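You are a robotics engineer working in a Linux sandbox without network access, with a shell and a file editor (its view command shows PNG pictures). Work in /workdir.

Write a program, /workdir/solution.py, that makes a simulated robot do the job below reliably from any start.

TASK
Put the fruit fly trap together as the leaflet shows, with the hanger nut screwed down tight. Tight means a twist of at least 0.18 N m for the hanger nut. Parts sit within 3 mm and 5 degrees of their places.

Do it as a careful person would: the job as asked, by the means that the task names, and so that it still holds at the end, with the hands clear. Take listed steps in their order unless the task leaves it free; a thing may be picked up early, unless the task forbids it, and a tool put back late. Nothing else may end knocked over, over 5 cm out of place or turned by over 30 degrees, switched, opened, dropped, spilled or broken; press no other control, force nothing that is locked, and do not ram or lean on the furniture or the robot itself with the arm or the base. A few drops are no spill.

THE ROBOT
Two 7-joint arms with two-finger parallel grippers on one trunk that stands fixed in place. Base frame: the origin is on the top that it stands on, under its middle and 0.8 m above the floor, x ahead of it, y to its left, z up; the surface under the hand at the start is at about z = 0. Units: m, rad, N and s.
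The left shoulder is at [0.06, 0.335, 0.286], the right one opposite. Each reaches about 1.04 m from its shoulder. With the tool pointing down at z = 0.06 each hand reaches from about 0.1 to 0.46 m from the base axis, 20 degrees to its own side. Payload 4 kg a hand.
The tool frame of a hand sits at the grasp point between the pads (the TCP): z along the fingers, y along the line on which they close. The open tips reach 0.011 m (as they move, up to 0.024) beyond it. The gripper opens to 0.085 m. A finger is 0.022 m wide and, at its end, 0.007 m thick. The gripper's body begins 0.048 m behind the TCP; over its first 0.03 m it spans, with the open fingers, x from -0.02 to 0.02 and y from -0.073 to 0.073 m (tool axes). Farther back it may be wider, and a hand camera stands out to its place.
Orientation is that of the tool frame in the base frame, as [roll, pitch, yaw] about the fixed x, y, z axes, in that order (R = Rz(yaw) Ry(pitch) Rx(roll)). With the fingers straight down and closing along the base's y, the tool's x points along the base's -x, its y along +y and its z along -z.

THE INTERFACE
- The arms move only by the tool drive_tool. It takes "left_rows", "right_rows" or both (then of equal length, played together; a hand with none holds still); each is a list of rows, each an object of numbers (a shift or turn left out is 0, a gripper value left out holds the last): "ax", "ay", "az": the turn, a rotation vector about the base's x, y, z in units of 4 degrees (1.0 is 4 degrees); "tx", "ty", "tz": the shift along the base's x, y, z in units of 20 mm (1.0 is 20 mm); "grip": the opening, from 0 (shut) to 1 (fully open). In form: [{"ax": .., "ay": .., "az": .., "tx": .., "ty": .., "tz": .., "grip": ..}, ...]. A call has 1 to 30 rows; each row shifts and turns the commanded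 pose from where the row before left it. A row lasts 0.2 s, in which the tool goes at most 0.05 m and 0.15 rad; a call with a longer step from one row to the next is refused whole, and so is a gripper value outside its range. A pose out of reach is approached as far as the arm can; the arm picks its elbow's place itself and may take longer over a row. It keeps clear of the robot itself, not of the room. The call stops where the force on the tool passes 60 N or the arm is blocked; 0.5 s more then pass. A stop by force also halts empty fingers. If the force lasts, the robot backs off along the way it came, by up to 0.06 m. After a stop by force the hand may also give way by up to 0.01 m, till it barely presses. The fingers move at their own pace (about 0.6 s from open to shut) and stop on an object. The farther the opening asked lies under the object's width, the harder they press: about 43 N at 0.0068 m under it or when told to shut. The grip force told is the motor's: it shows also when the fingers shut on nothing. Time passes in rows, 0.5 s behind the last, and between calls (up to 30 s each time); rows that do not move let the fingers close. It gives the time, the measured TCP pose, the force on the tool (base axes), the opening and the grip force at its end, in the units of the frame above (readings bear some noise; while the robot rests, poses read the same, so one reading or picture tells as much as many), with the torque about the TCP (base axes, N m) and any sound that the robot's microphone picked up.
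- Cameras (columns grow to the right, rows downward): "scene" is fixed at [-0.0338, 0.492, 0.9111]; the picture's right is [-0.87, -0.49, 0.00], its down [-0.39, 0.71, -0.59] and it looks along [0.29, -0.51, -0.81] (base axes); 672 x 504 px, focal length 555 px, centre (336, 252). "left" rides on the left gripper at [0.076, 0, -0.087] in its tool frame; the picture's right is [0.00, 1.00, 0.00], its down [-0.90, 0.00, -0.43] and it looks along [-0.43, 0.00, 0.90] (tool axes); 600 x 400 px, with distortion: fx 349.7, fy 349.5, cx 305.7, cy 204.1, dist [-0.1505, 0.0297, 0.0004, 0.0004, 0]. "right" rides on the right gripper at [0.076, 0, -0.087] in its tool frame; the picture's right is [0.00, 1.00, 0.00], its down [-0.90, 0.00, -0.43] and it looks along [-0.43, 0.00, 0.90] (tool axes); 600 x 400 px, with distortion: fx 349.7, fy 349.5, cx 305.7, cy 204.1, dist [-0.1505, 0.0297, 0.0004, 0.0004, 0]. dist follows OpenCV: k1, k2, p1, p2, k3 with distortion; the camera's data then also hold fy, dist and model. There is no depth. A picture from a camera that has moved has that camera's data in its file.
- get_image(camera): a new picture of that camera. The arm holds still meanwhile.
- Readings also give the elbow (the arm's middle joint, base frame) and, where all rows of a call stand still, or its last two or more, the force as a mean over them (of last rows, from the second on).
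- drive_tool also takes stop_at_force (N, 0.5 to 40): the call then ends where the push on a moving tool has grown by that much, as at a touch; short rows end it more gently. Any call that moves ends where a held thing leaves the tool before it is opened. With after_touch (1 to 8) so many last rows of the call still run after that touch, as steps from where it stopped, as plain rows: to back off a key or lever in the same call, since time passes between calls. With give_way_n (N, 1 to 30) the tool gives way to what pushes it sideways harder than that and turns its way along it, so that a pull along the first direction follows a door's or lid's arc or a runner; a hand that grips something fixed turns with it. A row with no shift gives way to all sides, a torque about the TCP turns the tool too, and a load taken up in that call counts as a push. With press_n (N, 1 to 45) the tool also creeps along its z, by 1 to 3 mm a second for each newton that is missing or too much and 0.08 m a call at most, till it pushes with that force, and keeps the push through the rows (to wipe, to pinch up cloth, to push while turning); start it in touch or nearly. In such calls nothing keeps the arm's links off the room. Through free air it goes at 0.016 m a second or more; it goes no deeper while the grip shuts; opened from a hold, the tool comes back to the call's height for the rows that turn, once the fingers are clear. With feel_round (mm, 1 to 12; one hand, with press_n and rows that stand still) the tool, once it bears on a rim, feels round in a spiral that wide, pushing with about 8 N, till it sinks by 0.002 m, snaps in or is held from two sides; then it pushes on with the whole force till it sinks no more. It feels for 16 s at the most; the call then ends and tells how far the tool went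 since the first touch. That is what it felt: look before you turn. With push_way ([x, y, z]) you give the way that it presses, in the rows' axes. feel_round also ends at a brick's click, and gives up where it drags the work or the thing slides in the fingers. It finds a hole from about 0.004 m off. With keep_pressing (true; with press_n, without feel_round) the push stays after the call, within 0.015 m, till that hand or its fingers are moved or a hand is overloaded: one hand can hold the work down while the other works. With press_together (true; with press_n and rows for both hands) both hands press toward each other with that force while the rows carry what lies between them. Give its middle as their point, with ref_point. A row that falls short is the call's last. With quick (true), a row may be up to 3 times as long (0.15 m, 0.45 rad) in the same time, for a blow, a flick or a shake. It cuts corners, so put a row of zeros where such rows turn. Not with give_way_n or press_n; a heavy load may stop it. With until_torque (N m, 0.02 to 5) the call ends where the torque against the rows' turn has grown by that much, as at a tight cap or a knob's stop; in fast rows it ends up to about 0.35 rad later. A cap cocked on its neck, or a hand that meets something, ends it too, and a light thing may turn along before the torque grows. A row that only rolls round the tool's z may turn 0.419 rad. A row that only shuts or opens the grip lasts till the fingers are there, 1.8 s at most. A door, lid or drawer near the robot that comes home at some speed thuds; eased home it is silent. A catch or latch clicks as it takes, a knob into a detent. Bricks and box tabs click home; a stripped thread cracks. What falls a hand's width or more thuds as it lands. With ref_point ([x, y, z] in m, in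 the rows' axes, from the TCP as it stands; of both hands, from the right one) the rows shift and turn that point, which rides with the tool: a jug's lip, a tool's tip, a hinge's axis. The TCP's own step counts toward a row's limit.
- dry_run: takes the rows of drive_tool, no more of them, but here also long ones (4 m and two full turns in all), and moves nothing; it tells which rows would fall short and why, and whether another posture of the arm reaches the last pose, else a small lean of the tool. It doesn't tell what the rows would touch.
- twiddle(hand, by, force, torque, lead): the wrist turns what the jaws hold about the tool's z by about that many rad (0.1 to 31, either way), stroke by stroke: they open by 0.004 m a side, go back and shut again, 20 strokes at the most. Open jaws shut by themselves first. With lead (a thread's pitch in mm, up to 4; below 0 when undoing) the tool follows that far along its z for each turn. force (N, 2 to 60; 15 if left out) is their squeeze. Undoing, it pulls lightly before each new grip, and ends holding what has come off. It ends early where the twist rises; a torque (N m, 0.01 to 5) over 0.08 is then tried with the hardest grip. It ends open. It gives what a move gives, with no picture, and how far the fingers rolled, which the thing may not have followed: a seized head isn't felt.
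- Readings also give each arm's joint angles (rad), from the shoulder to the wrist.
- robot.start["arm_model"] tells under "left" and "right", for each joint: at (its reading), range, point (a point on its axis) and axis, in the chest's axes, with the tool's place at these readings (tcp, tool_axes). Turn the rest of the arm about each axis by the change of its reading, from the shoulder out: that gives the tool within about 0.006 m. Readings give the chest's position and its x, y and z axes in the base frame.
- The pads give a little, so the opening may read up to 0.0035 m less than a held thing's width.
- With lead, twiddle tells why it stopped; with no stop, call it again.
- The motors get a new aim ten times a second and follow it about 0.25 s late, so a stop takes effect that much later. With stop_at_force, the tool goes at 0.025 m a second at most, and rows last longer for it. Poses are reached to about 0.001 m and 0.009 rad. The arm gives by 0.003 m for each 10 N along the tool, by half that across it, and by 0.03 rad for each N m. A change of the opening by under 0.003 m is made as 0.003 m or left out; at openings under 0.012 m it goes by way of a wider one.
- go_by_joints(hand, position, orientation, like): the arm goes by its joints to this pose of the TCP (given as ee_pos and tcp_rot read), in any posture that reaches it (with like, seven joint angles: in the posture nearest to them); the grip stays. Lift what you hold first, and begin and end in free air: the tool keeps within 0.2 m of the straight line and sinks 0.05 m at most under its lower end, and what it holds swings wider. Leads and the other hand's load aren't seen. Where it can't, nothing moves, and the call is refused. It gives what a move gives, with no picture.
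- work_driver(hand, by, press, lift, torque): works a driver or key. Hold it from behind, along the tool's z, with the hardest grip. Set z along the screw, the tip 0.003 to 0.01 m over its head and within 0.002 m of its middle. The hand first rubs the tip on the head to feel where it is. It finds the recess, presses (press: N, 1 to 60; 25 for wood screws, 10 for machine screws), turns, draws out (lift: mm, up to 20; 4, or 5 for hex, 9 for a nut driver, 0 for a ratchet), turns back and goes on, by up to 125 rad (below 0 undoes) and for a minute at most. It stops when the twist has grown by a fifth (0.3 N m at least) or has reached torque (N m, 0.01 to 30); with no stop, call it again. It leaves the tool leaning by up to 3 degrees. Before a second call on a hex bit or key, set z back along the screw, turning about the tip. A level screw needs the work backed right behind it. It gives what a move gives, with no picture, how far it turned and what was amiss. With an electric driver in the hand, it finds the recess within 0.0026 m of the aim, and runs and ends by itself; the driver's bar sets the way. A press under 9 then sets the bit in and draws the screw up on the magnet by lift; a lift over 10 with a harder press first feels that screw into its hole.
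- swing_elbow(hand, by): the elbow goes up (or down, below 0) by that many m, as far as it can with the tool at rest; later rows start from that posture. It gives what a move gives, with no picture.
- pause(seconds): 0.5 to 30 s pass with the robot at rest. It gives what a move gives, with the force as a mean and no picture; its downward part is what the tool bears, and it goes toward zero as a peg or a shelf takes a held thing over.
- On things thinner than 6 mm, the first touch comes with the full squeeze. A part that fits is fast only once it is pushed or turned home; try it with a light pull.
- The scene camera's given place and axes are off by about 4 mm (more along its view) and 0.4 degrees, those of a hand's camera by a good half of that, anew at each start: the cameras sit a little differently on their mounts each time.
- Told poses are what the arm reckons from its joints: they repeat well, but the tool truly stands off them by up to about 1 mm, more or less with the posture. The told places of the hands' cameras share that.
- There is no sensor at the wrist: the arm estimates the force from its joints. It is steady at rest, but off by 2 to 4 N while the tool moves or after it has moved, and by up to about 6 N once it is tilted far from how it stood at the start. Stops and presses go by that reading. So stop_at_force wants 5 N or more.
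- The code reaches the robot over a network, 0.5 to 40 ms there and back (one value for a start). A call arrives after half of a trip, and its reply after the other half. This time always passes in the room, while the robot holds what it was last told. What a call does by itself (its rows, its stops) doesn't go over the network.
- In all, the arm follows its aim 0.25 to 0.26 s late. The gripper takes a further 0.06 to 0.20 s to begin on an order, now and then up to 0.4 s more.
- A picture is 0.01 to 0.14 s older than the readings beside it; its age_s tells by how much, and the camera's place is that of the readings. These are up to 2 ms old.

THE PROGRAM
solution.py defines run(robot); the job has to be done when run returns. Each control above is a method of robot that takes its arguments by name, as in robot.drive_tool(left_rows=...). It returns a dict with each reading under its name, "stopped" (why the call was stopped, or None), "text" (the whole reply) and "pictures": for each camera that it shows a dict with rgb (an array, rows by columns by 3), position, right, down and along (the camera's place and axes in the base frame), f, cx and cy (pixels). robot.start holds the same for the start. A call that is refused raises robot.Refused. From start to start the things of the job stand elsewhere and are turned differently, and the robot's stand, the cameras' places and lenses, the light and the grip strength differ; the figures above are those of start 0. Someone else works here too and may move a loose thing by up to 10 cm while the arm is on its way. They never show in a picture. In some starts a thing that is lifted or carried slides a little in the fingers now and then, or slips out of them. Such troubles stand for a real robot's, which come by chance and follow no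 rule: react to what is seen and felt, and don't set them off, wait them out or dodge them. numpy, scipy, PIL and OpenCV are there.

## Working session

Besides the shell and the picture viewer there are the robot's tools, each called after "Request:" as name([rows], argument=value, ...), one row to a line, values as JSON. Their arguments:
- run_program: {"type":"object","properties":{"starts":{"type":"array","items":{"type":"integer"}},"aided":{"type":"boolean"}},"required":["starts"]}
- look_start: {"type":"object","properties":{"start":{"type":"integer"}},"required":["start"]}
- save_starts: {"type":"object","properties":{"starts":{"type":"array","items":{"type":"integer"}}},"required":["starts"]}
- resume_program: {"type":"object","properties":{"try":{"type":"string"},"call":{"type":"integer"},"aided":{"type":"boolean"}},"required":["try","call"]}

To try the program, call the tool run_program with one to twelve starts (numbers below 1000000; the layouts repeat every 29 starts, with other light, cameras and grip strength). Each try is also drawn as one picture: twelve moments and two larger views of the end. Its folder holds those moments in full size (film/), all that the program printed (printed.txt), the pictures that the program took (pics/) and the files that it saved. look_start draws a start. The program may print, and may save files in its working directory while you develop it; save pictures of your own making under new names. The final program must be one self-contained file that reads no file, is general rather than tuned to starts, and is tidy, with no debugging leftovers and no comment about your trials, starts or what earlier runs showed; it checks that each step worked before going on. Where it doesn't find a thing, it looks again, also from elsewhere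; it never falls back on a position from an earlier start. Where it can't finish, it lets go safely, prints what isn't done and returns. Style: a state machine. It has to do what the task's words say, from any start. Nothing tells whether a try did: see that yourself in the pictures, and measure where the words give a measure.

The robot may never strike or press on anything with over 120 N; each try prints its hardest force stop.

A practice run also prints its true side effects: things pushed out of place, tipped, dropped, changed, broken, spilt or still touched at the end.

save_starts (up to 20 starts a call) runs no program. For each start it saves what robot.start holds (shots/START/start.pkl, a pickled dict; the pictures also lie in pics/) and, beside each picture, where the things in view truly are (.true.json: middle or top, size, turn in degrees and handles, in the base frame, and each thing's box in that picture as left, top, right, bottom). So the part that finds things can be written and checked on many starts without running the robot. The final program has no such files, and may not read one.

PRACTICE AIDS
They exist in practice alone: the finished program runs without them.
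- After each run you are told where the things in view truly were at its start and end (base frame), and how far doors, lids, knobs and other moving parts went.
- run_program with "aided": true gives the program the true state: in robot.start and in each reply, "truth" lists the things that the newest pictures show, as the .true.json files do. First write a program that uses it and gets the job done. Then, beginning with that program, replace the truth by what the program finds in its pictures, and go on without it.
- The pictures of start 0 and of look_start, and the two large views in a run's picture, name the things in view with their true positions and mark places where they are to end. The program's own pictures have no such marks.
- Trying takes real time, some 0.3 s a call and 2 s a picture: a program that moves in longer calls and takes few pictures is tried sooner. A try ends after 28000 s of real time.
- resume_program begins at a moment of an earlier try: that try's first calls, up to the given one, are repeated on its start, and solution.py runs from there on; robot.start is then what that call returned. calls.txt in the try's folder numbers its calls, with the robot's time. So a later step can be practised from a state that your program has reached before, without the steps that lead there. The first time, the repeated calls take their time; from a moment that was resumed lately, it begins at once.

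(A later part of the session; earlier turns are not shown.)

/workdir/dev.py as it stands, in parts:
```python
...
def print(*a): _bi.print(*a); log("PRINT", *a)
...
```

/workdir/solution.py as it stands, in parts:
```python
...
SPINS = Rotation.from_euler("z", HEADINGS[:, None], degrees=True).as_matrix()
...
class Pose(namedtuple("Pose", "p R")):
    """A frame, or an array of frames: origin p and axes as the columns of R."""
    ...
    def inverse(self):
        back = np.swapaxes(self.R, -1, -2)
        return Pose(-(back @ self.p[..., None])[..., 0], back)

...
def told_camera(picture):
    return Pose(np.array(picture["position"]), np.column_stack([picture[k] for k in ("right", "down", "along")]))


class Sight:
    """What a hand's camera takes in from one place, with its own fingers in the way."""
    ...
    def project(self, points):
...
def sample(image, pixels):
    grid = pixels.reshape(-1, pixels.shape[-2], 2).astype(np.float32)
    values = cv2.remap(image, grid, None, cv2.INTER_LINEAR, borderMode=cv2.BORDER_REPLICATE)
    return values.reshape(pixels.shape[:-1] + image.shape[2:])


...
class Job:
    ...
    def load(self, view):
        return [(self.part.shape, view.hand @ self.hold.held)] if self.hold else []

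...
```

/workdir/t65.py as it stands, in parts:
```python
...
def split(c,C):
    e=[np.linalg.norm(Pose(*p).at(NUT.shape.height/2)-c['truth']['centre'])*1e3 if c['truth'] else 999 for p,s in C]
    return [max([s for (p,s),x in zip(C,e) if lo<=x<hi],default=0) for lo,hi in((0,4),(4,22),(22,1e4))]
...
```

Request:
run_program(starts=[112,113,114,115,116,117,118,119,120,121,122,123], aided=false)

```text
start 112: the program ran to its end; ended at 1157 s after 517 calls; force stops 0; side effects: none; picture: runs/040_start112/film.png
truly, at the start (base frame, m): strainer disc middle [0.193, -0.317, 0.027], turned -10.0 degrees; lure holder middle [0.28, -0.338, 0.025], turned -90.0 degrees; lure ring middle [0.109, -0.117, 0.015], turned 88.0 degrees; trap sleeve middle [0.204, 0.13, 0.049], turned 55.0 degrees; entry plate middle [0.235, -0.125, 0.031], turned -90.0 degrees; rain shield middle [0.245, 0.268, 0.033], turned -90.0 degrees; hanger nut middle [0.244, 0.413, 0.014], turned 110.0 degrees; sack top middle [0.654, -0.245, 0.332]; trap leaflet middle [0.433, 0.224, 0.167], turned -91.0 degrees; pouch top middle [0.469, -0.107, 0.127]; trap leaflet stand middle [0.428, 0.225, 0.017], turned -90.0 degrees; mycorrhizae pouch middle [0.409, -0.072, 0.054], turned -121.0 degrees; worm castings sack middle [0.593, -0.221, 0.106], turned -125.0 degrees; trap base middle [0.235, 0.005, 0.094], turned -90.0 degrees; trap work board middle [0.235, 0.005, 0.008], turned -90.0 degrees; full water bottle middle [0.783, 0.08, 0.163], turned -87.0 degrees
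truly, at the end (base frame, m): strainer disc middle [0.244, 0.0, 0.043], turned -117.0 degrees; trap sleeve middle [0.243, 0.001, 0.079], turned 35.0 degrees; rain shield middle [0.243, 0.001, 0.143], turned -17.0 degrees; hanger nut middle [0.243, 0.001, 0.18], turned -96.0 degrees; grow bag rim middle [0.079, 0.586, 0.193]; open grow bag middle [0.079, 0.586, 0.077], turned -90.0 degrees; plant label middle [0.22, -0.615, 0.001], turned -75.0 degrees; ball of twine middle [0.24, -0.78, 0.035], turned -90.0 degrees; potting scoop middle [0.285, -0.47, 0.021], turned -28.0 degrees
strainer disc, grasp: it is not between the fingers
strainer disc: in place
lure holder: in place
lure ring: in place
sleeve: in place
entry plate: in place
rain shield: in place
hanger nut: takes a twist of 0.46 N m
hanger nut: in place
The trap is together and the hanger nut is tight.

start 113: the program ran to its end; ended at 1052 s after 478 calls; force stops 0; side effects: none; picture: runs/040_start113/film.png
truly, at the start (base frame, m): strainer disc middle [0.285, -0.195, 0.027], turned -90.0 degrees; lure holder middle [0.33, -0.288, 0.025], turned -90.0 degrees; lure ring middle [0.154, -0.233, 0.015], turned 98.0 degrees; trap sleeve middle [0.213, 0.181, 0.049], turned -135.0 degrees; entry plate middle [0.285, -0.075, 0.031], turned -90.0 degrees; rain shield middle [0.295, 0.318, 0.033], turned -90.0 degrees; hanger nut middle [0.32, 0.187, 0.029], turned 32.0 degrees; pouch top middle [0.519, -0.057, 0.127]; trap leaflet middle [0.483, 0.274, 0.167], turned -91.0 degrees; mycorrhizae pouch middle [0.459, -0.022, 0.054], turned -121.0 degrees; trap base middle [0.285, 0.055, 0.094], turned -90.0 degrees; sack top middle [0.704, -0.195, 0.332]; trap work board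 middle [0.285, 0.055, 0.008], turned -90.0 degrees; potting scoop middle [0.335, -0.42, 0.021], turned -28.0 degrees; trap leaflet stand middle [0.478, 0.275, 0.017], turned -90.0 degrees; worm castings sack middle [0.643, -0.171, 0.106], turned -125.0 degrees
truly, at the end (base frame, m): strainer disc middle [0.291, 0.05, 0.043], turned -96.0 degrees; trap sleeve middle [0.292, 0.051, 0.079], turned -157.0 degrees; rain shield middle [0.291, 0.051, 0.143], turned -110.0 degrees; hanger nut middle [0.292, 0.05, 0.18], turned 68.0 degrees; grow bag rim middle [0.129, 0.636, 0.193]; open grow bag middle [0.129, 0.636, 0.077], turned -90.0 degrees; plant label middle [0.27, -0.565, 0.001], turned -75.0 degrees; small spray bottle middle [0.27, -0.885, 0.112], turned 110.0 degrees
strainer disc: in place
lure holder, grasp: it is not between the fingers
lure holder: in place
lure ring: in place
sleeve: in place
entry plate: in place
rain shield: in place
hanger nut: takes a twist of 0.48 N m
hanger nut: in place
The trap is together and the hanger nut is tight.

start 114: the program ran to its end; ended at 1031 s after 468 calls; force stops 0; side effects: none; picture: runs/040_start114/film.png
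truly, at the start (base frame, m): strainer disc middle [0.282, -0.209, 0.027], turned 8.0 degrees; lure holder middle [0.18, -0.275, 0.02], turned -49.0 degrees; lure ring middle [0.191, -0.108, 0.031], turned -130.0 degrees; trap sleeve middle [0.285, 0.183, 0.049], turned -90.0 degrees; entry plate middle [0.285, -0.075, 0.031], turned -90.0 degrees; rain shield middle [0.271, 0.37, 0.033], turned 152.0 degrees; hanger nut middle [0.202, 0.249, 0.029], turned -95.0 degrees; trap leaflet middle [0.483, 0.274, 0.167], turned -91.0 degrees; pouch top middle [0.519, -0.057, 0.127]; sack top middle [0.704, -0.195, 0.332]; mycorrhizae pouch middle [0.459, -0.022, 0.054], turned -121.0 degrees; worm castings sack middle [0.643, -0.171, 0.106], turned -125.0 degrees; trap leaflet stand middle [0.478, 0.275, 0.017], turned -90.0 degrees; trap base middle [0.285, 0.055, 0.094], turned -90.0 degrees; trap work board middle [0.285, 0.055, 0.008], turned -90.0 degrees; potting scoop middle [0.335, -0.42, 0.021], turned -28.0 degrees
truly, at the end (base frame, m): strainer disc middle [0.293, 0.053, 0.043], turned -113.0 degrees; lure holder middle [0.293, 0.053, 0.065], turned -157.0 degrees; trap sleeve middle [0.292, 0.054, 0.079], turned -96.0 degrees; rain shield middle [0.292, 0.054, 0.143], turned 150.0 degrees; hanger nut middle [0.292, 0.054, 0.18], turned -80.0 degrees; grow bag rim middle [0.129, 0.636, 0.193]; open grow bag middle [0.129, 0.636, 0.077], turned -90.0 degrees; ball of twine middle [0.29, -0.73, 0.035], turned -90.0 degrees; plant label middle [0.27, -0.565, 0.001], turned -75.0 degrees; small spray bottle middle [0.27, -0.885, 0.112], turned 110.0 degrees
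strainer disc, grasp: it is not between the fingers
strainer disc: in place
lure holder: in place
lure ring: in place
sleeve: in place
entry plate, grasp: the right arm was stopped: stopped in row 5 (right hand): the held thing left the tool; the commanded pose is now the measured one
entry plate: in place
rain shield: in place
hanger nut: takes a twist of 0.44 N m
hanger nut: in place
The trap is together and the hanger nut is tight.

start 115: the program ran to its end; ended at 1038 s after 505 calls; force stops 0; side effects: none; picture: runs/040_start115/film.png
truly, at the start (base frame, m): strainer disc middle [0.204, -0.252, 0.027], turned 139.0 degrees; lure holder middle [0.33, -0.338, 0.025], turned -90.0 degrees; lure ring middle [0.312, -0.218, 0.031], turned 50.0 degrees; trap sleeve middle [0.221, 0.123, 0.049], turned -93.0 degrees; entry plate middle [0.285, -0.125, 0.031], turned -90.0 degrees; rain shield middle [0.295, 0.268, 0.033], turned -90.0 degrees; hanger nut middle [0.353, 0.178, 0.029], turned -1.0 degrees; trap leaflet middle [0.483, 0.224, 0.167], turned -91.0 degrees; sack top middle [0.704, -0.245, 0.332]; pouch top middle [0.519, -0.107, 0.127]; worm castings sack middle [0.643, -0.221, 0.106], turned -125.0 degrees; potting scoop middle [0.335, -0.47, 0.021], turned -28.0 degrees; mycorrhizae pouch middle [0.459, -0.072, 0.054], turned -121.0 degrees; measuring jug middle [0.5, -0.66, 0.073], turned -130.0 degrees; trap leaflet stand middle [0.478, 0.225, 0.017], turned -90.0 degrees; full water bottle middle [0.833, 0.08, 0.163], turned -87.0 degrees
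truly, at the end (base frame, m): strainer disc middle [0.294, 0.001, 0.043], turned 106.0 degrees; trap sleeve middle [0.294, 0.001, 0.079], turned -134.0 degrees; rain shield middle [0.293, 0.001, 0.143], turned -118.0 degrees; hanger nut middle [0.294, 0.001, 0.18], turned 131.0 degrees; plant label middle [0.27, -0.615, 0.001], turned -75.0 degrees; ball of twine middle [0.29, -0.78, 0.035], turned -90.0 degrees
strainer disc: in place
lure holder: in place
lure ring: in place
sleeve: in place
entry plate: in place
rain shield: in place
hanger nut, grasp: the left arm was stopped: stopped in row 5 (left hand): the held thing left the tool; the commanded pose is now the measured one
hanger nut: takes a twist of 0.57 N m
hanger nut: in place
The trap is together and the hanger nut is tight.

start 116: the program ran to its end; ended at 1061 s after 484 calls; force stops 0; side effects: none; picture: runs/040_start116/film.png
truly, at the start (base frame, m): strainer disc middle [0.285, -0.245, 0.027], turned -90.0 degrees; lure holder middle [0.33, -0.338, 0.025], turned -90.0 degrees; lure ring middle [0.155, -0.291, 0.015], turned -73.0 degrees; trap sleeve middle [0.285, 0.133, 0.049], turned -90.0 degrees; entry plate middle [0.239, -0.124, 0.031], turned 140.0 degrees; rain shield middle [0.295, 0.268, 0.033], turned -90.0 degrees; hanger nut middle [0.309, 0.364, 0.029], turned 81.0 degrees; trap leaflet middle [0.483, 0.224, 0.167], turned -91.0 degrees; pouch top middle [0.519, -0.107, 0.127]; trap base middle [0.285, 0.005, 0.094], turned -90.0 degrees; mycorrhizae pouch middle [0.459, -0.072, 0.054], turned -121.0 degrees; sack top middle [0.704, -0.245, 0.332]; trap work board middle [0.285, 0.005, 0.008], turned -90.0 degrees; trap leaflet stand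 middle [0.478, 0.225, 0.017], turned -90.0 degrees; measuring spoon middle [0.51, 0.056, 0.004], turned -25.0 degrees; worm castings sack middle [0.643, -0.221, 0.106], turned -125.0 degrees
truly, at the end (base frame, m): strainer disc middle [0.29, 0.005, 0.043], turned -82.0 degrees; trap sleeve middle [0.29, 0.005, 0.079], turned -98.0 degrees; rain shield middle [0.289, 0.005, 0.143], turned -96.0 degrees; hanger nut middle [0.289, 0.005, 0.18], turned -14.0 degrees; grow bag rim middle [0.129, 0.586, 0.193]; open grow bag middle [0.129, 0.586, 0.077], turned -90.0 degrees; plant label middle [0.27, -0.615, 0.001], turned -75.0 degrees; ball of twine middle [0.29, -0.78, 0.035], turned -90.0 degrees
strainer disc: in place
lure holder: in place
lure ring: in place
sleeve: in place
entry plate: in place
rain shield: in place
hanger nut, set_down: the left arm fell short of its goal
hanger nut, set_down: the left arm fell short of its goal
hanger nut, set_down: the left arm fell short of its goal
hanger nut: takes a twist of 0.33 N m
hanger nut: in place
The trap is together and the hanger nut is tight.

start 117: the program ran to its end; ended at 840 s after 402 calls; force stops 0; side effects: none; picture: runs/040_start117/film.png
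truly, at the start (base frame, m): strainer disc middle [0.231, -0.203, 0.027], turned 24.0 degrees; lure holder middle [0.33, -0.288, 0.025], turned -90.0 degrees; lure ring middle [0.206, -0.29, 0.031], turned 121.0 degrees; trap sleeve middle [0.285, 0.183, 0.049], turned -90.0 degrees; entry plate middle [0.285, -0.075, 0.031], turned -90.0 degrees; rain shield middle [0.295, 0.318, 0.033], turned -90.0 degrees; hanger nut middle [0.321, 0.469, 0.019], turned 77.0 degrees; trap leaflet middle [0.483, 0.274, 0.167], turned -91.0 degrees; sack top middle [0.704, -0.195, 0.332]; pouch top middle [0.519, -0.057, 0.127]; mycorrhizae pouch middle [0.459, -0.022, 0.054], turned -121.0 degrees; trap leaflet stand middle [0.478, 0.275, 0.017], turned -90.0 degrees; worm castings sack middle [0.643, -0.171, 0.106], turned -125.0 degrees; trap base middle [0.285, 0.055, 0.094], turned -90.0 degrees; trap work board middle [0.285, 0.055, 0.008], turned -90.0 degrees; potting scoop middle [0.335, -0.42, 0.021], turned -28.0 degrees
truly, at the end (base frame, m): strainer disc middle [0.29, 0.049, 0.043], turned -1.0 degrees; trap sleeve middle [0.289, 0.05, 0.079], turned -119.0 degrees; rain shield middle [0.289, 0.05, 0.143], turned -118.0 degrees; hanger nut middle [0.289, 0.05, 0.18], turned 35.0 degrees; grow bag rim middle [0.129, 0.636, 0.193]; open grow bag middle [0.129, 0.636, 0.077], turned -90.0 degrees; ball of twine middle [0.29, -0.73, 0.035], turned -90.0 degrees; plant label middle [0.27, -0.565, 0.001], turned -75.0 degrees; small spray bottle middle [0.27, -0.885, 0.112], turned 110.0 degrees
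strainer disc: in place
lure holder: in place
lure ring: in place
sleeve: in place
entry plate: in place
rain shield: in place
hanger nut: takes a twist of 0.34 N m
hanger nut: in place
The trap is together and the hanger nut is tight.

start 118: the program ran to its end; ended at 1290 s after 572 calls; force stops 0; side effects: none; picture: runs/040_start118/film.png
truly, at the start (base frame, m): strainer disc middle [0.285, -0.195, 0.027], turned -90.0 degrees; lure holder middle [0.33, -0.288, 0.025], turned -90.0 degrees; lure ring middle [0.157, -0.225, 0.015], turned 86.0 degrees; trap sleeve middle [0.323, 0.195, 0.049], turned -87.0 degrees; entry plate middle [0.285, -0.075, 0.031], turned -90.0 degrees; rain shield middle [0.295, 0.318, 0.033], turned -90.0 degrees; trap leaflet middle [0.483, 0.274, 0.167], turned -91.0 degrees; pouch top middle [0.519, -0.057, 0.127]; sack top middle [0.704, -0.195, 0.332]; mycorrhizae pouch middle [0.459, -0.022, 0.054], turned -121.0 degrees; trap leaflet stand middle [0.478, 0.275, 0.017], turned -90.0 degrees; measuring spoon middle [0.51, 0.106, 0.004], turned -25.0 degrees; trap base middle [0.285, 0.055, 0.094], turned -90.0 degrees; trap work board middle [0.285, 0.055, 0.008], turned -90.0 degrees; worm castings sack middle [0.643, -0.171, 0.106], turned -125.0 degrees; bottle cap middle [0.833, 0.13, 0.321], turned -87.0 degrees
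truly, at the end (base frame, m): strainer disc middle [0.29, 0.05, 0.043], turned -111.0 degrees; trap sleeve middle [0.29, 0.05, 0.079], turned -135.0 degrees; rain shield middle [0.29, 0.05, 0.143], turned -139.0 degrees; hanger nut middle [0.29, 0.05, 0.18], turned 43.0 degrees; grow bag rim middle [0.129, 0.636, 0.193]; open grow bag middle [0.129, 0.636, 0.077], turned -90.0 degrees; ball of twine middle [0.29, -0.73, 0.035], turned -90.0 degrees; plant label middle [0.27, -0.565, 0.001], turned -75.0 degrees; small spray bottle middle [0.27, -0.885, 0.112], turned 110.0 degrees
strainer disc: in place
lure holder: in place
lure ring: in place
sleeve: in place
entry plate: in place
rain shield: in place
hanger nut, approach: neither hand has room to take it
hanger nut, approach: the right arm fell short of its goal
hanger nut, locate: the hanger nut is not to be seen
hanger nut, inspect: it is not on the trap
hanger nut, set_down: it did not get down to the board
hanger nut: takes a twist of 0.44 N m
hanger nut: in place
The trap is together and the hanger nut is tight.

start 119: the program ran to its end; ended at 1278 s after 614 calls; force stops 0; side effects: none; picture: runs/040_start119/film.png
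truly, at the start (base frame, m): lure holder middle [0.28, -0.288, 0.025], turned -90.0 degrees; lure ring middle [0.143, -0.067, 0.031], turned -136.0 degrees; trap sleeve middle [0.235, 0.183, 0.049], turned -90.0 degrees; entry plate middle [0.235, -0.075, 0.031], turned -90.0 degrees; rain shield middle [0.245, 0.318, 0.033], turned -90.0 degrees; hanger nut middle [0.158, 0.198, 0.029], turned 64.0 degrees; sack top middle [0.654, -0.195, 0.332]; pouch top middle [0.469, -0.057, 0.127]; trap leaflet middle [0.433, 0.274, 0.167], turned -91.0 degrees; worm castings sack middle [0.593, -0.171, 0.106], turned -125.0 degrees; mycorrhizae pouch middle [0.409, -0.022, 0.054], turned -121.0 degrees; trap leaflet stand middle [0.428, 0.275, 0.017], turned -90.0 degrees; bottle cap middle [0.783, 0.13, 0.321], turned -87.0 degrees; trap base middle [0.235, 0.055, 0.094], turned -90.0 degrees; potting scoop middle [0.285, -0.42, 0.021], turned -28.0 degrees; trap work board middle [0.235, 0.055, 0.008], turned -90.0 degrees
truly, at the end (base frame, m): strainer disc middle [0.235, 0.056, 0.043], turned -146.0 degrees; lure holder middle [0.236, 0.057, 0.065], turned 146.0 degrees; lure ring middle [0.236, 0.056, 0.074], turned -168.0 degrees; trap sleeve middle [0.235, 0.055, 0.079], turned -95.0 degrees; rain shield middle [0.235, 0.056, 0.143], turned -93.0 degrees; hanger nut middle [0.235, 0.056, 0.18], turned 152.0 degrees; grow bag rim middle [0.079, 0.636, 0.193]; open grow bag middle [0.079, 0.636, 0.077], turned -90.0 degrees; ball of twine middle [0.24, -0.73, 0.035], turned -90.0 degrees; plant label middle [0.22, -0.565, 0.001], turned -75.0 degrees; small spray bottle middle [0.22, -0.885, 0.112], turned 110.0 degrees; potting scoop middle [0.285, -0.42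, 0.021], turned -28.0 degrees
strainer disc: in place
lure holder: in place
lure ring: in place
sleeve: in place
entry plate: in place
rain shield: in place
hanger nut, grasp: it is not between the fingers
hanger nut, align: the left arm was stopped: stopped in row 6 (left hand): the held thing left the tool; the commanded pose is now the measured one
hanger nut, set_down: it has left the fingers
hanger nut, grasp: the left arm was stopped: stopped in row 5 (left hand): the held thing left the tool; the commanded pose is now the measured one
hanger nut, grasp: the left arm was stopped: stopped in row 5 (left hand): the held thing left the tool; the commanded pose is now the measured one
hanger nut: takes a twist of 0.38 N m
hanger nut: in place
The trap is together and the hanger nut is tight.

start 120: the program ran to its end; ended at 982 s after 451 calls; force stops 0; side effects: none; picture: runs/040_start120/film.png
truly, at the start (base frame, m): lure holder middle [0.33, -0.288, 0.025], turned -90.0 degrees; lure ring middle [0.272, -0.278, 0.031], turned 149.0 degrees; trap sleeve middle [0.242, 0.173, 0.049], turned -164.0 degrees; entry plate middle [0.285, -0.075, 0.031], turned -90.0 degrees; rain shield middle [0.308, 0.309, 0.033], turned 95.0 degrees; hanger nut middle [0.34, 0.411, 0.029], turned 73.0 degrees; trap leaflet middle [0.483, 0.274, 0.167], turned -91.0 degrees; sack top middle [0.704, -0.195, 0.332]; pouch top middle [0.519, -0.057, 0.127]; worm castings sack middle [0.643, -0.171, 0.106], turned -125.0 degrees; trap leaflet stand middle [0.478, 0.275, 0.017], turned -90.0 degrees; mycorrhizae pouch middle [0.459, -0.022, 0.054], turned -121.0 degrees; bottle cap middle [0.833, 0.13, 0.321], turned -87.0 degrees; full water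 bottle middle [0.833, 0.13, 0.163], turned -87.0 degrees; trap base middle [0.285, 0.055, 0.094], turned -90.0 degrees; potting scoop middle [0.335, -0.42, 0.021], turned -28.0 degrees
truly, at the end (base frame, m): trap sleeve middle [0.29, 0.049, 0.079], turned 175.0 degrees; rain shield middle [0.29, 0.049, 0.143], turned 74.0 degrees; hanger nut middle [0.29, 0.048, 0.18], turned 123.0 degrees; grow bag rim middle [0.129, 0.636, 0.193]; open grow bag middle [0.129, 0.636, 0.077], turned -90.0 degrees; ball of twine middle [0.29, -0.73, 0.035], turned -90.0 degrees; plant label middle [0.27, -0.565, 0.001], turned -75.0 degrees; small spray bottle middle [0.27, -0.885, 0.112], turned 110.0 degrees
strainer disc: in place
lure holder: in place
lure ring: in place
sleeve: in place
entry plate: in place
rain shield: in place
hanger nut: takes a twist of 0.51 N m
hanger nut: in place
The trap is together and the hanger nut is tight.

start 121: the program ran to its end; ended at 1190 s after 536 calls; force stops 0; side effects: none; picture: runs/040_start121/film.png
truly, at the start (base frame, m): strainer disc middle [0.278, -0.132, 0.027], turned 94.0 degrees; lure holder middle [0.33, -0.238, 0.025], turned -90.0 degrees; lure ring middle [0.154, -0.194, 0.015], turned -82.0 degrees; trap sleeve middle [0.285, 0.233, 0.049], turned -90.0 degrees; entry plate middle [0.285, -0.025, 0.031], turned -90.0 degrees; rain shield middle [0.295, 0.368, 0.033], turned -90.0 degrees; hanger nut middle [0.268, 0.555, 0.014], turned -101.0 degrees; trap leaflet middle [0.483, 0.324, 0.167], turned -91.0 degrees; pouch top middle [0.519, -0.007, 0.127]; sack top middle [0.704, -0.145, 0.332]; mycorrhizae pouch middle [0.459, 0.028, 0.054], turned -121.0 degrees; worm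 castings sack middle [0.643, -0.121, 0.106], turned -125.0 degrees; trap leaflet stand middle [0.478, 0.325, 0.017], turned -90.0 degrees; measuring spoon middle [0.51, 0.156, 0.004], turned -25.0 degrees; potting scoop middle [0.335, -0.37, 0.021], turned -28.0 degrees; trap base middle [0.285, 0.105, 0.094], turned -90.0 degrees
truly, at the end (base frame, m): strainer disc middle [0.291, 0.096, 0.043], turned 85.0 degrees; lure holder middle [0.292, 0.096, 0.065], turned 94.0 degrees; trap sleeve middle [0.291, 0.096, 0.079], turned -116.0 degrees; rain shield middle [0.291, 0.097, 0.143], turned -27.0 degrees; hanger nut middle [0.291, 0.096, 0.18], turned 51.0 degrees; grow bag rim middle [0.129, 0.686, 0.193]; open grow bag middle [0.129, 0.686, 0.077], turned -90.0 degrees; ball of twine middle [0.29, -0.68, 0.035], turned -90.0 degrees; small spray bottle middle [0.27, -0.835, 0.112], turned 110.0 degrees; plant label middle [0.27, -0.515, 0.001], turned -75.0 degrees
strainer disc: in place
lure holder: in place
lure ring: in place
sleeve: in place
entry plate: in place
rain shield: in place
hanger nut: takes a twist of 0.49 N m
hanger nut: in place
The trap is together and the hanger nut is tight.

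start 122: the program ran to its end; ended at 1131 s after 507 calls; force stops 0; side effects: none; picture: runs/040_start122/film.png
truly, at the start (base frame, m): strainer disc middle [0.235, -0.245, 0.027], turned -90.0 degrees; lure holder middle [0.28, -0.338, 0.025], turned -90.0 degrees; lure ring middle [0.157, -0.319, 0.031], turned 25.0 degrees; trap sleeve middle [0.254, 0.147, 0.049], turned -2.0 degrees; entry plate middle [0.235, -0.125, 0.031], turned -90.0 degrees; rain shield middle [0.245, 0.268, 0.033], turned -90.0 degrees; hanger nut middle [0.288, 0.38, 0.029], turned 101.0 degrees; bottle cap middle [0.783, 0.08, 0.321], turned -87.0 degrees; pouch top middle [0.469, -0.107, 0.127]; trap leaflet middle [0.433, 0.224, 0.167], turned -91.0 degrees; sack top middle [0.654, -0.245, 0.332]; full water bottle middle [0.783, 0.08, 0.163], turned -87.0 degrees; mycorrhizae pouch middle [0.409, -0.072, 0.054], turned -121.0 degrees; trap leaflet stand middle [0.428, 0.225, 0.017], turned -90.0 degrees; worm castings sack middle [0.593, -0.221, 0.106], turned -125.0 degrees; part-used water bottle middle [0.802, -0.09, 0.163], turned -122.0 degrees
truly, at the end (base frame, m): strainer disc middle [0.238, 0.012, 0.043], turned 140.0 degrees; lure holder middle [0.238, 0.012, 0.065], turned -55.0 degrees; trap sleeve middle [0.237, 0.012, 0.079], turned -27.0 degrees; rain shield middle [0.236, 0.011, 0.143], turned -116.0 degrees; hanger nut middle [0.237, 0.012, 0.18], turned 102.0 degrees; grow bag rim middle [0.079, 0.586, 0.193]; open grow bag middle [0.079, 0.586, 0.077], turned -90.0 degrees; plant label middle [0.22, -0.615, 0.001], turned -75.0 degrees; ball of twine middle [0.24, -0.78, 0.035], turned -90.0 degrees; potting scoop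 middle [0.285, -0.47, 0.021], turned -28.0 degrees
strainer disc, grasp: it is not between the fingers
strainer disc: in place
lure holder: in place
lure ring: in place
sleeve: in place
entry plate: in place
rain shield: in place
hanger nut: takes a twist of 0.45 N m
hanger nut: in place
The trap is together and the hanger nut is tight.

start 123: the program ran to its end; ended at 1054 s after 478 calls; force stops 0; side effects: none; picture: runs/040_start123/film.png
truly, at the start (base frame, m): strainer disc middle [0.285, -0.195, 0.027], turned -90.0 degrees; lure holder middle [0.181, -0.306, 0.021], turned -95.0 degrees; lure ring middle [0.243, -0.288, 0.031], turned -90.0 degrees; trap sleeve middle [0.295, 0.193, 0.049], turned -4.0 degrees; entry plate middle [0.285, -0.075, 0.031], turned -90.0 degrees; rain shield middle [0.295, 0.318, 0.033], turned -90.0 degrees; hanger nut middle [0.281, 0.409, 0.029], turned 67.0 degrees; trap leaflet middle [0.483, 0.274, 0.167], turned -91.0 degrees; sack top middle [0.704, -0.195, 0.332]; pouch top middle [0.519, -0.057, 0.127]; trap leaflet stand middle [0.478, 0.275, 0.017], turned -90.0 degrees; mycorrhizae pouch middle [0.459, -0.022, 0.054], turned -121.0 degrees; measuring spoon middle [0.51, 0.106, 0.004], turned -25.0 degrees; trap base middle [0.285, 0.055, 0.094], turned -90.0 degrees; worm castings sack middle [0.643, -0.171, 0.106], turned -125.0 degrees; trap work board middle [0.285, 0.055, 0.008], turned -90.0 degrees
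truly, at the end (base frame, m): strainer disc middle [0.291, 0.057, 0.043], turned -77.0 degrees; trap sleeve middle [0.291, 0.056, 0.079], turned -13.0 degrees; rain shield middle [0.29, 0.057, 0.143], turned -88.0 degrees; hanger nut middle [0.29, 0.056, 0.18], turned -100.0 degrees; grow bag rim middle [0.129, 0.636, 0.193]; open grow bag middle [0.129, 0.636, 0.077], turned -90.0 degrees; ball of twine middle [0.29, -0.73, 0.035], turned -90.0 degrees; plant label middle [0.27, -0.565, 0.001], turned -75.0 degrees; small spray bottle middle [0.27, -0.885, 0.112], turned 110.0 degrees
strainer disc: in place
lure holder: in place
lure ring: in place
sleeve: in place
entry plate: in place
rain shield: in place
hanger nut: takes a twist of 0.27 N m
hanger nut: in place
The trap is together and the hanger nut is tight.
```

```bash
cd /workdir; export OMP_NUM_THREADS=1; md5sum solution.py trap_040.py runs/040_start112/solution.py; cat > t97.py <<'EOF'
import glob,json,cv2,numpy as np,trap as T
ST={112:(.235,.005),113:(.285,.055),114:(.285,.055),115:(.285,.005),116:(.285,.005),117:(.285,.055),118:(.285,.055),119:(.235,.055),120:(.285,.055),121:(.285,.105),122:(.235,.005),123:(.285,.055)}
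cols=[]
for s,xy in ST.items():
    best=[None]*3; F=[f for f in sorted(glob.glob(f'runs/040_start{s}/pics/*.png')) if 'scene' not in f]
    for f in F:
        j=json.load(open(f[:-4]+'.json')); im=cv2.imread(f); j['rgb']=im; cam=T.told_camera(j); v=T.Sight(j,cam,cam,.085)
        c=v.project(np.array([[*xy,.09]]))[0].astype(int)
        if not (60<c[0]<540 and 60<c[1]<300) or not .3<cam.p[2]<.42 or np.linalg.norm(cam.p[:2]-xy)>.2: continue
        def col(z,r):
            p=v.project(np.array(xy+(z,))+r*T.SPINS[:,:,0]); return np.median(T.sample(im,p),0)[::-1].astype(float)
        a,b=col(.09,.010),col(.117,.03); h=125 if f==F[-1] else 90
        big=cv2.copyMakeBorder(im,200,200,200,200,0); t=cv2.resize(big[c[1]+200-h:c[1]+200+h,c[0]+200-h:c[0]+200+h],(230,230),interpolation=cv2.INTER_CUBIC)
        cv2.putText(t,f'{s}',(5,20),0,.6,(0,255,255),2)
        if a[2]>1.15*a[1] and a[0]>1.05*a[1]: best[0]=t
        if b[0]>1.5*b[1]: best[1]=t
        if f==F[-1]: best[2]=t
    cols.append(np.hstack([t if t is not None else np.zeros((230,230,3),np.uint8) for t in best]))
cv2.imwrite('v/in040.png',np.vstack([np.hstack(cols[i:i+2]) for i in range(0,12,2)]))

CAM=T.Pose(np.array([0.076,0,-0.087]),np.column_stack([[0,1,0],[-0.9026,0,-0.4305],[-0.4305,0,0.9026]]))
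def lows(s):
    out=[]
    for f in sorted(glob.glob(f'runs/040_start{s}/pics/*.png')):
        if 'scene' not in f and (T.told_camera(json.load(open(f[:-4]+'.json')))@CAM.inverse()).p[2]<.1: out.append(f)
    return out
pick=[(112,0),(113,1),(114,0),(122,0),(119,6)]; tiles=[]
for s,k in pick:
    L=lows(s); print(s,[f.split('/')[-1][:3] for f in L])
    t=cv2.resize(cv2.imread(L[k]),(450,300),interpolation=cv2.INTER_AREA); cv2.putText(t,f'{s} {L[k].split("/")[-1][:3]}',(5,20),0,.6,(0,255,255),2); tiles.append(t)
tiles.append(np.zeros_like(tiles[0])); cv2.imwrite('v/miss040.png',np.vstack([np.hstack(tiles[:3]),np.hstack(tiles[3:])]))
print(118,[f.split('/')[-1][:3] for f in lows(118)])
EOF
python t97.py
```

```text
b94c7139d69a84ceb4129bc1d484a9b1  solution.py
b94c7139d69a84ceb4129bc1d484a9b1  trap_040.py
b94c7139d69a84ceb4129bc1d484a9b1  runs/040_start112/solution.py
112 ['088', '117', '162', '208', '242', '280', '317', '357', '401', '431', '464']
113 ['084', '128', '158', '202', '242', '280', '321', '360', '393', '425']
114 ['085', '116', '161', '202', '241', '278', '300', '340', '378', '412']
122 ['089', '118', '161', '203', '242', '280', '320', '386', '416', '447']
119 ['088', '129', '191', '244', '282', '337', '376', '406', '438', '468', '490', '519', '541', '566']
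118 ['084', '126', '169', '211', '276', '315', '443', '488', '525']
```

View /workdir/v/in040.png

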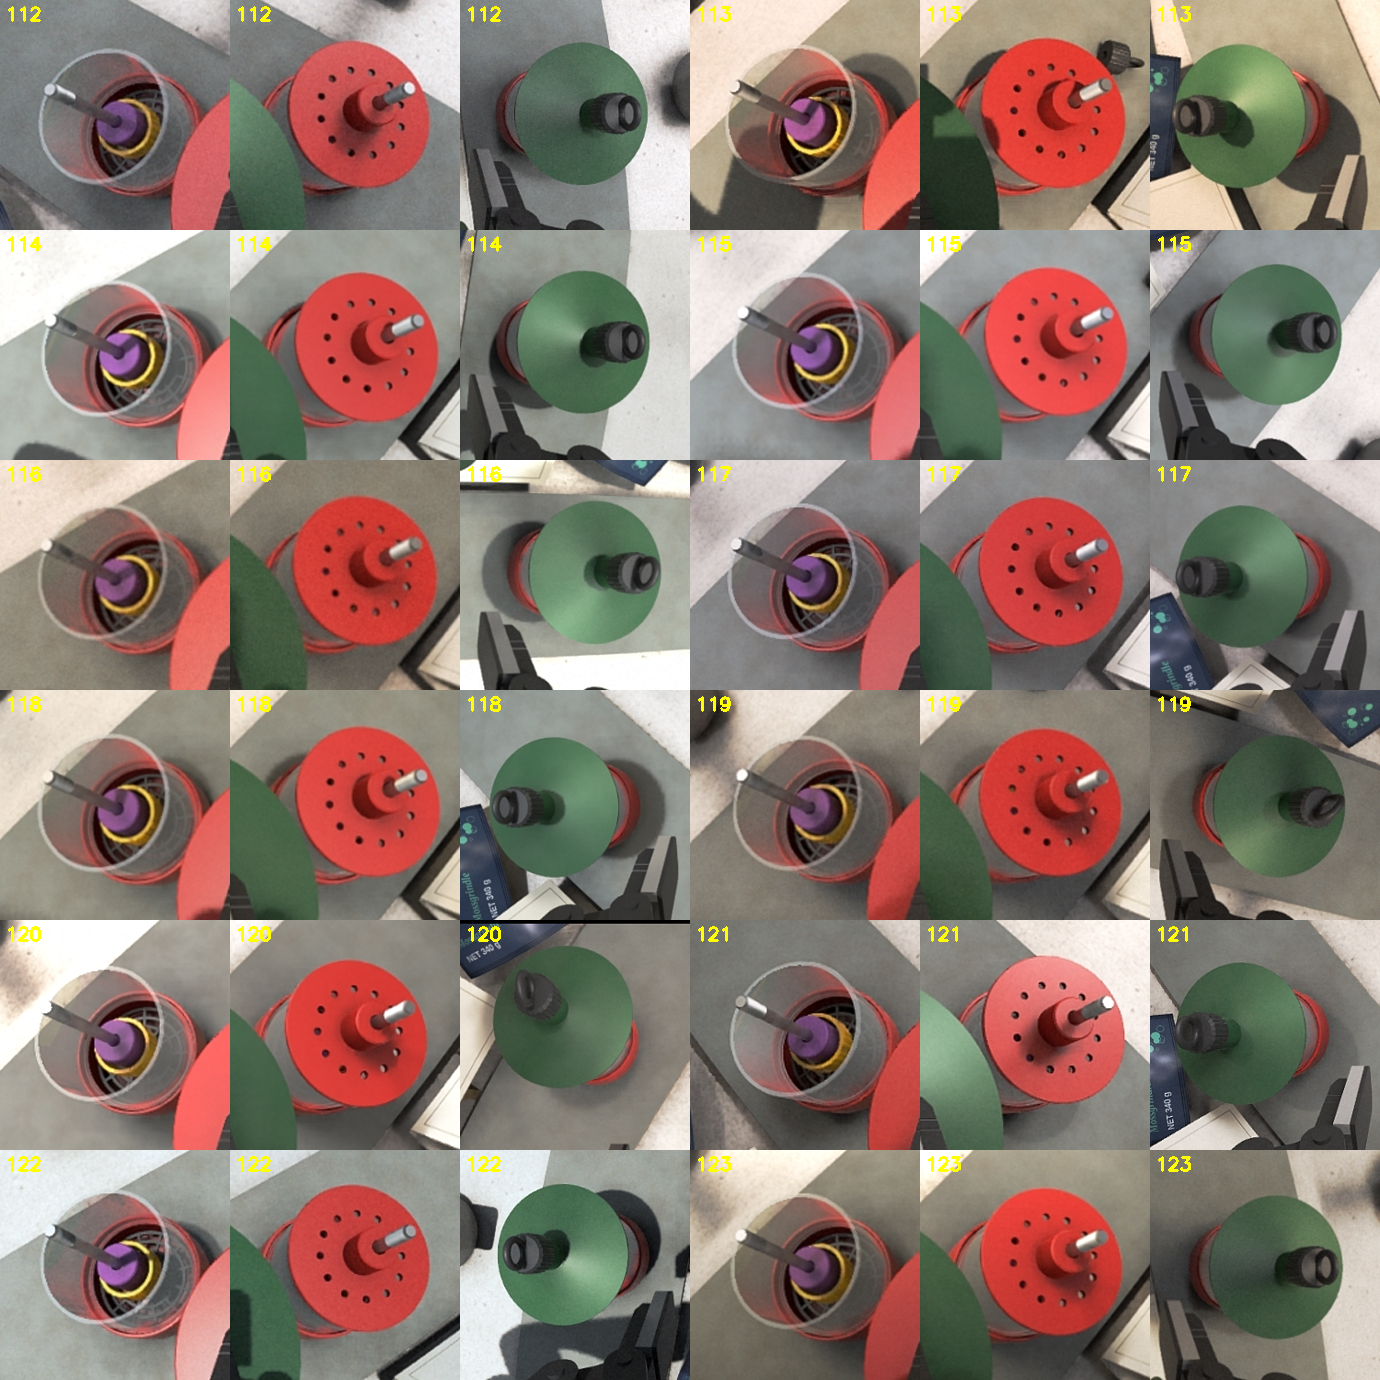

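View /workdir/v/miss040.png

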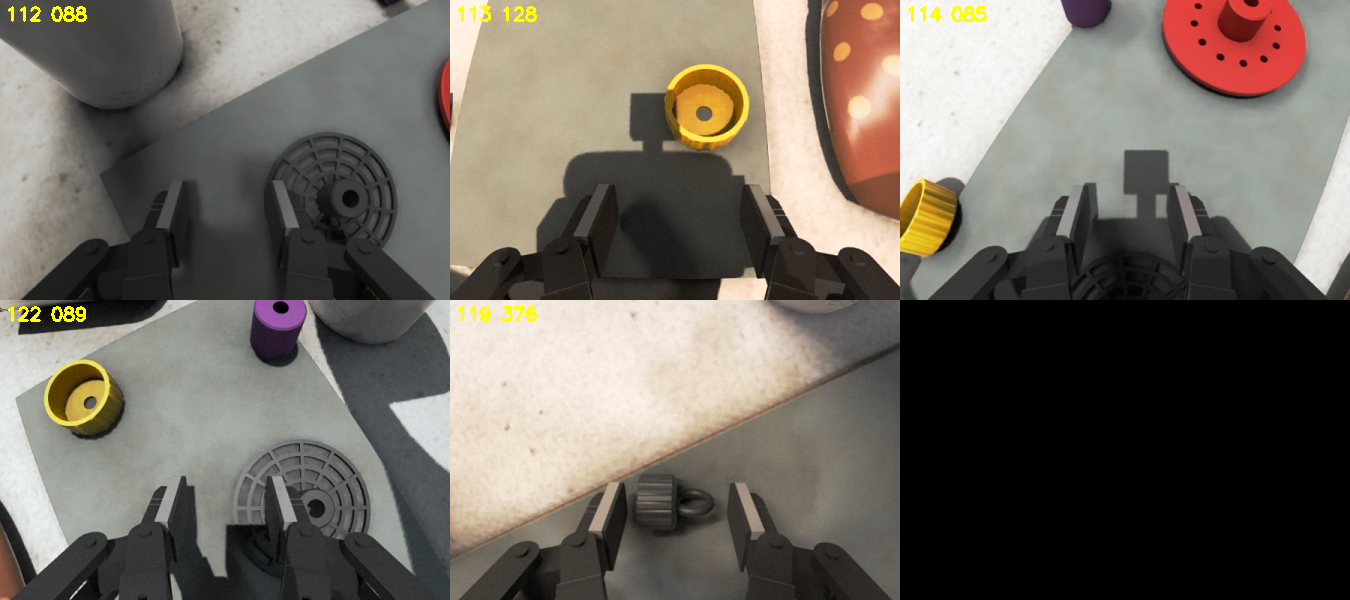

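```bash
cd /workdir && md5sum solution.py trap_040.py && python3 -m py_compile solution.py && echo compiles && wc -l solution.py && echo '--- imports' && grep -nE '^\s*(import|from) ' solution.py; echo '--- file access / truth / leftovers'; grep -nE 'open\(|imwrite|imread|np\.load|np\.save|pickle|truth|TODO|DEBUG|debug' solution.py || echo none
```

```text
b94c7139d69a84ceb4129bc1d484a9b1  solution.py
b94c7139d69a84ceb4129bc1d484a9b1  trap_040.py
compiles
1739 solution.py
--- imports
7:import copy
8:import math
9:from collections import namedtuple
10:from enum import Enum
12:import cv2
13:import numpy as np
14:from scipy.spatial.transform import Rotation
--- file access / truth / leftovers
none
```

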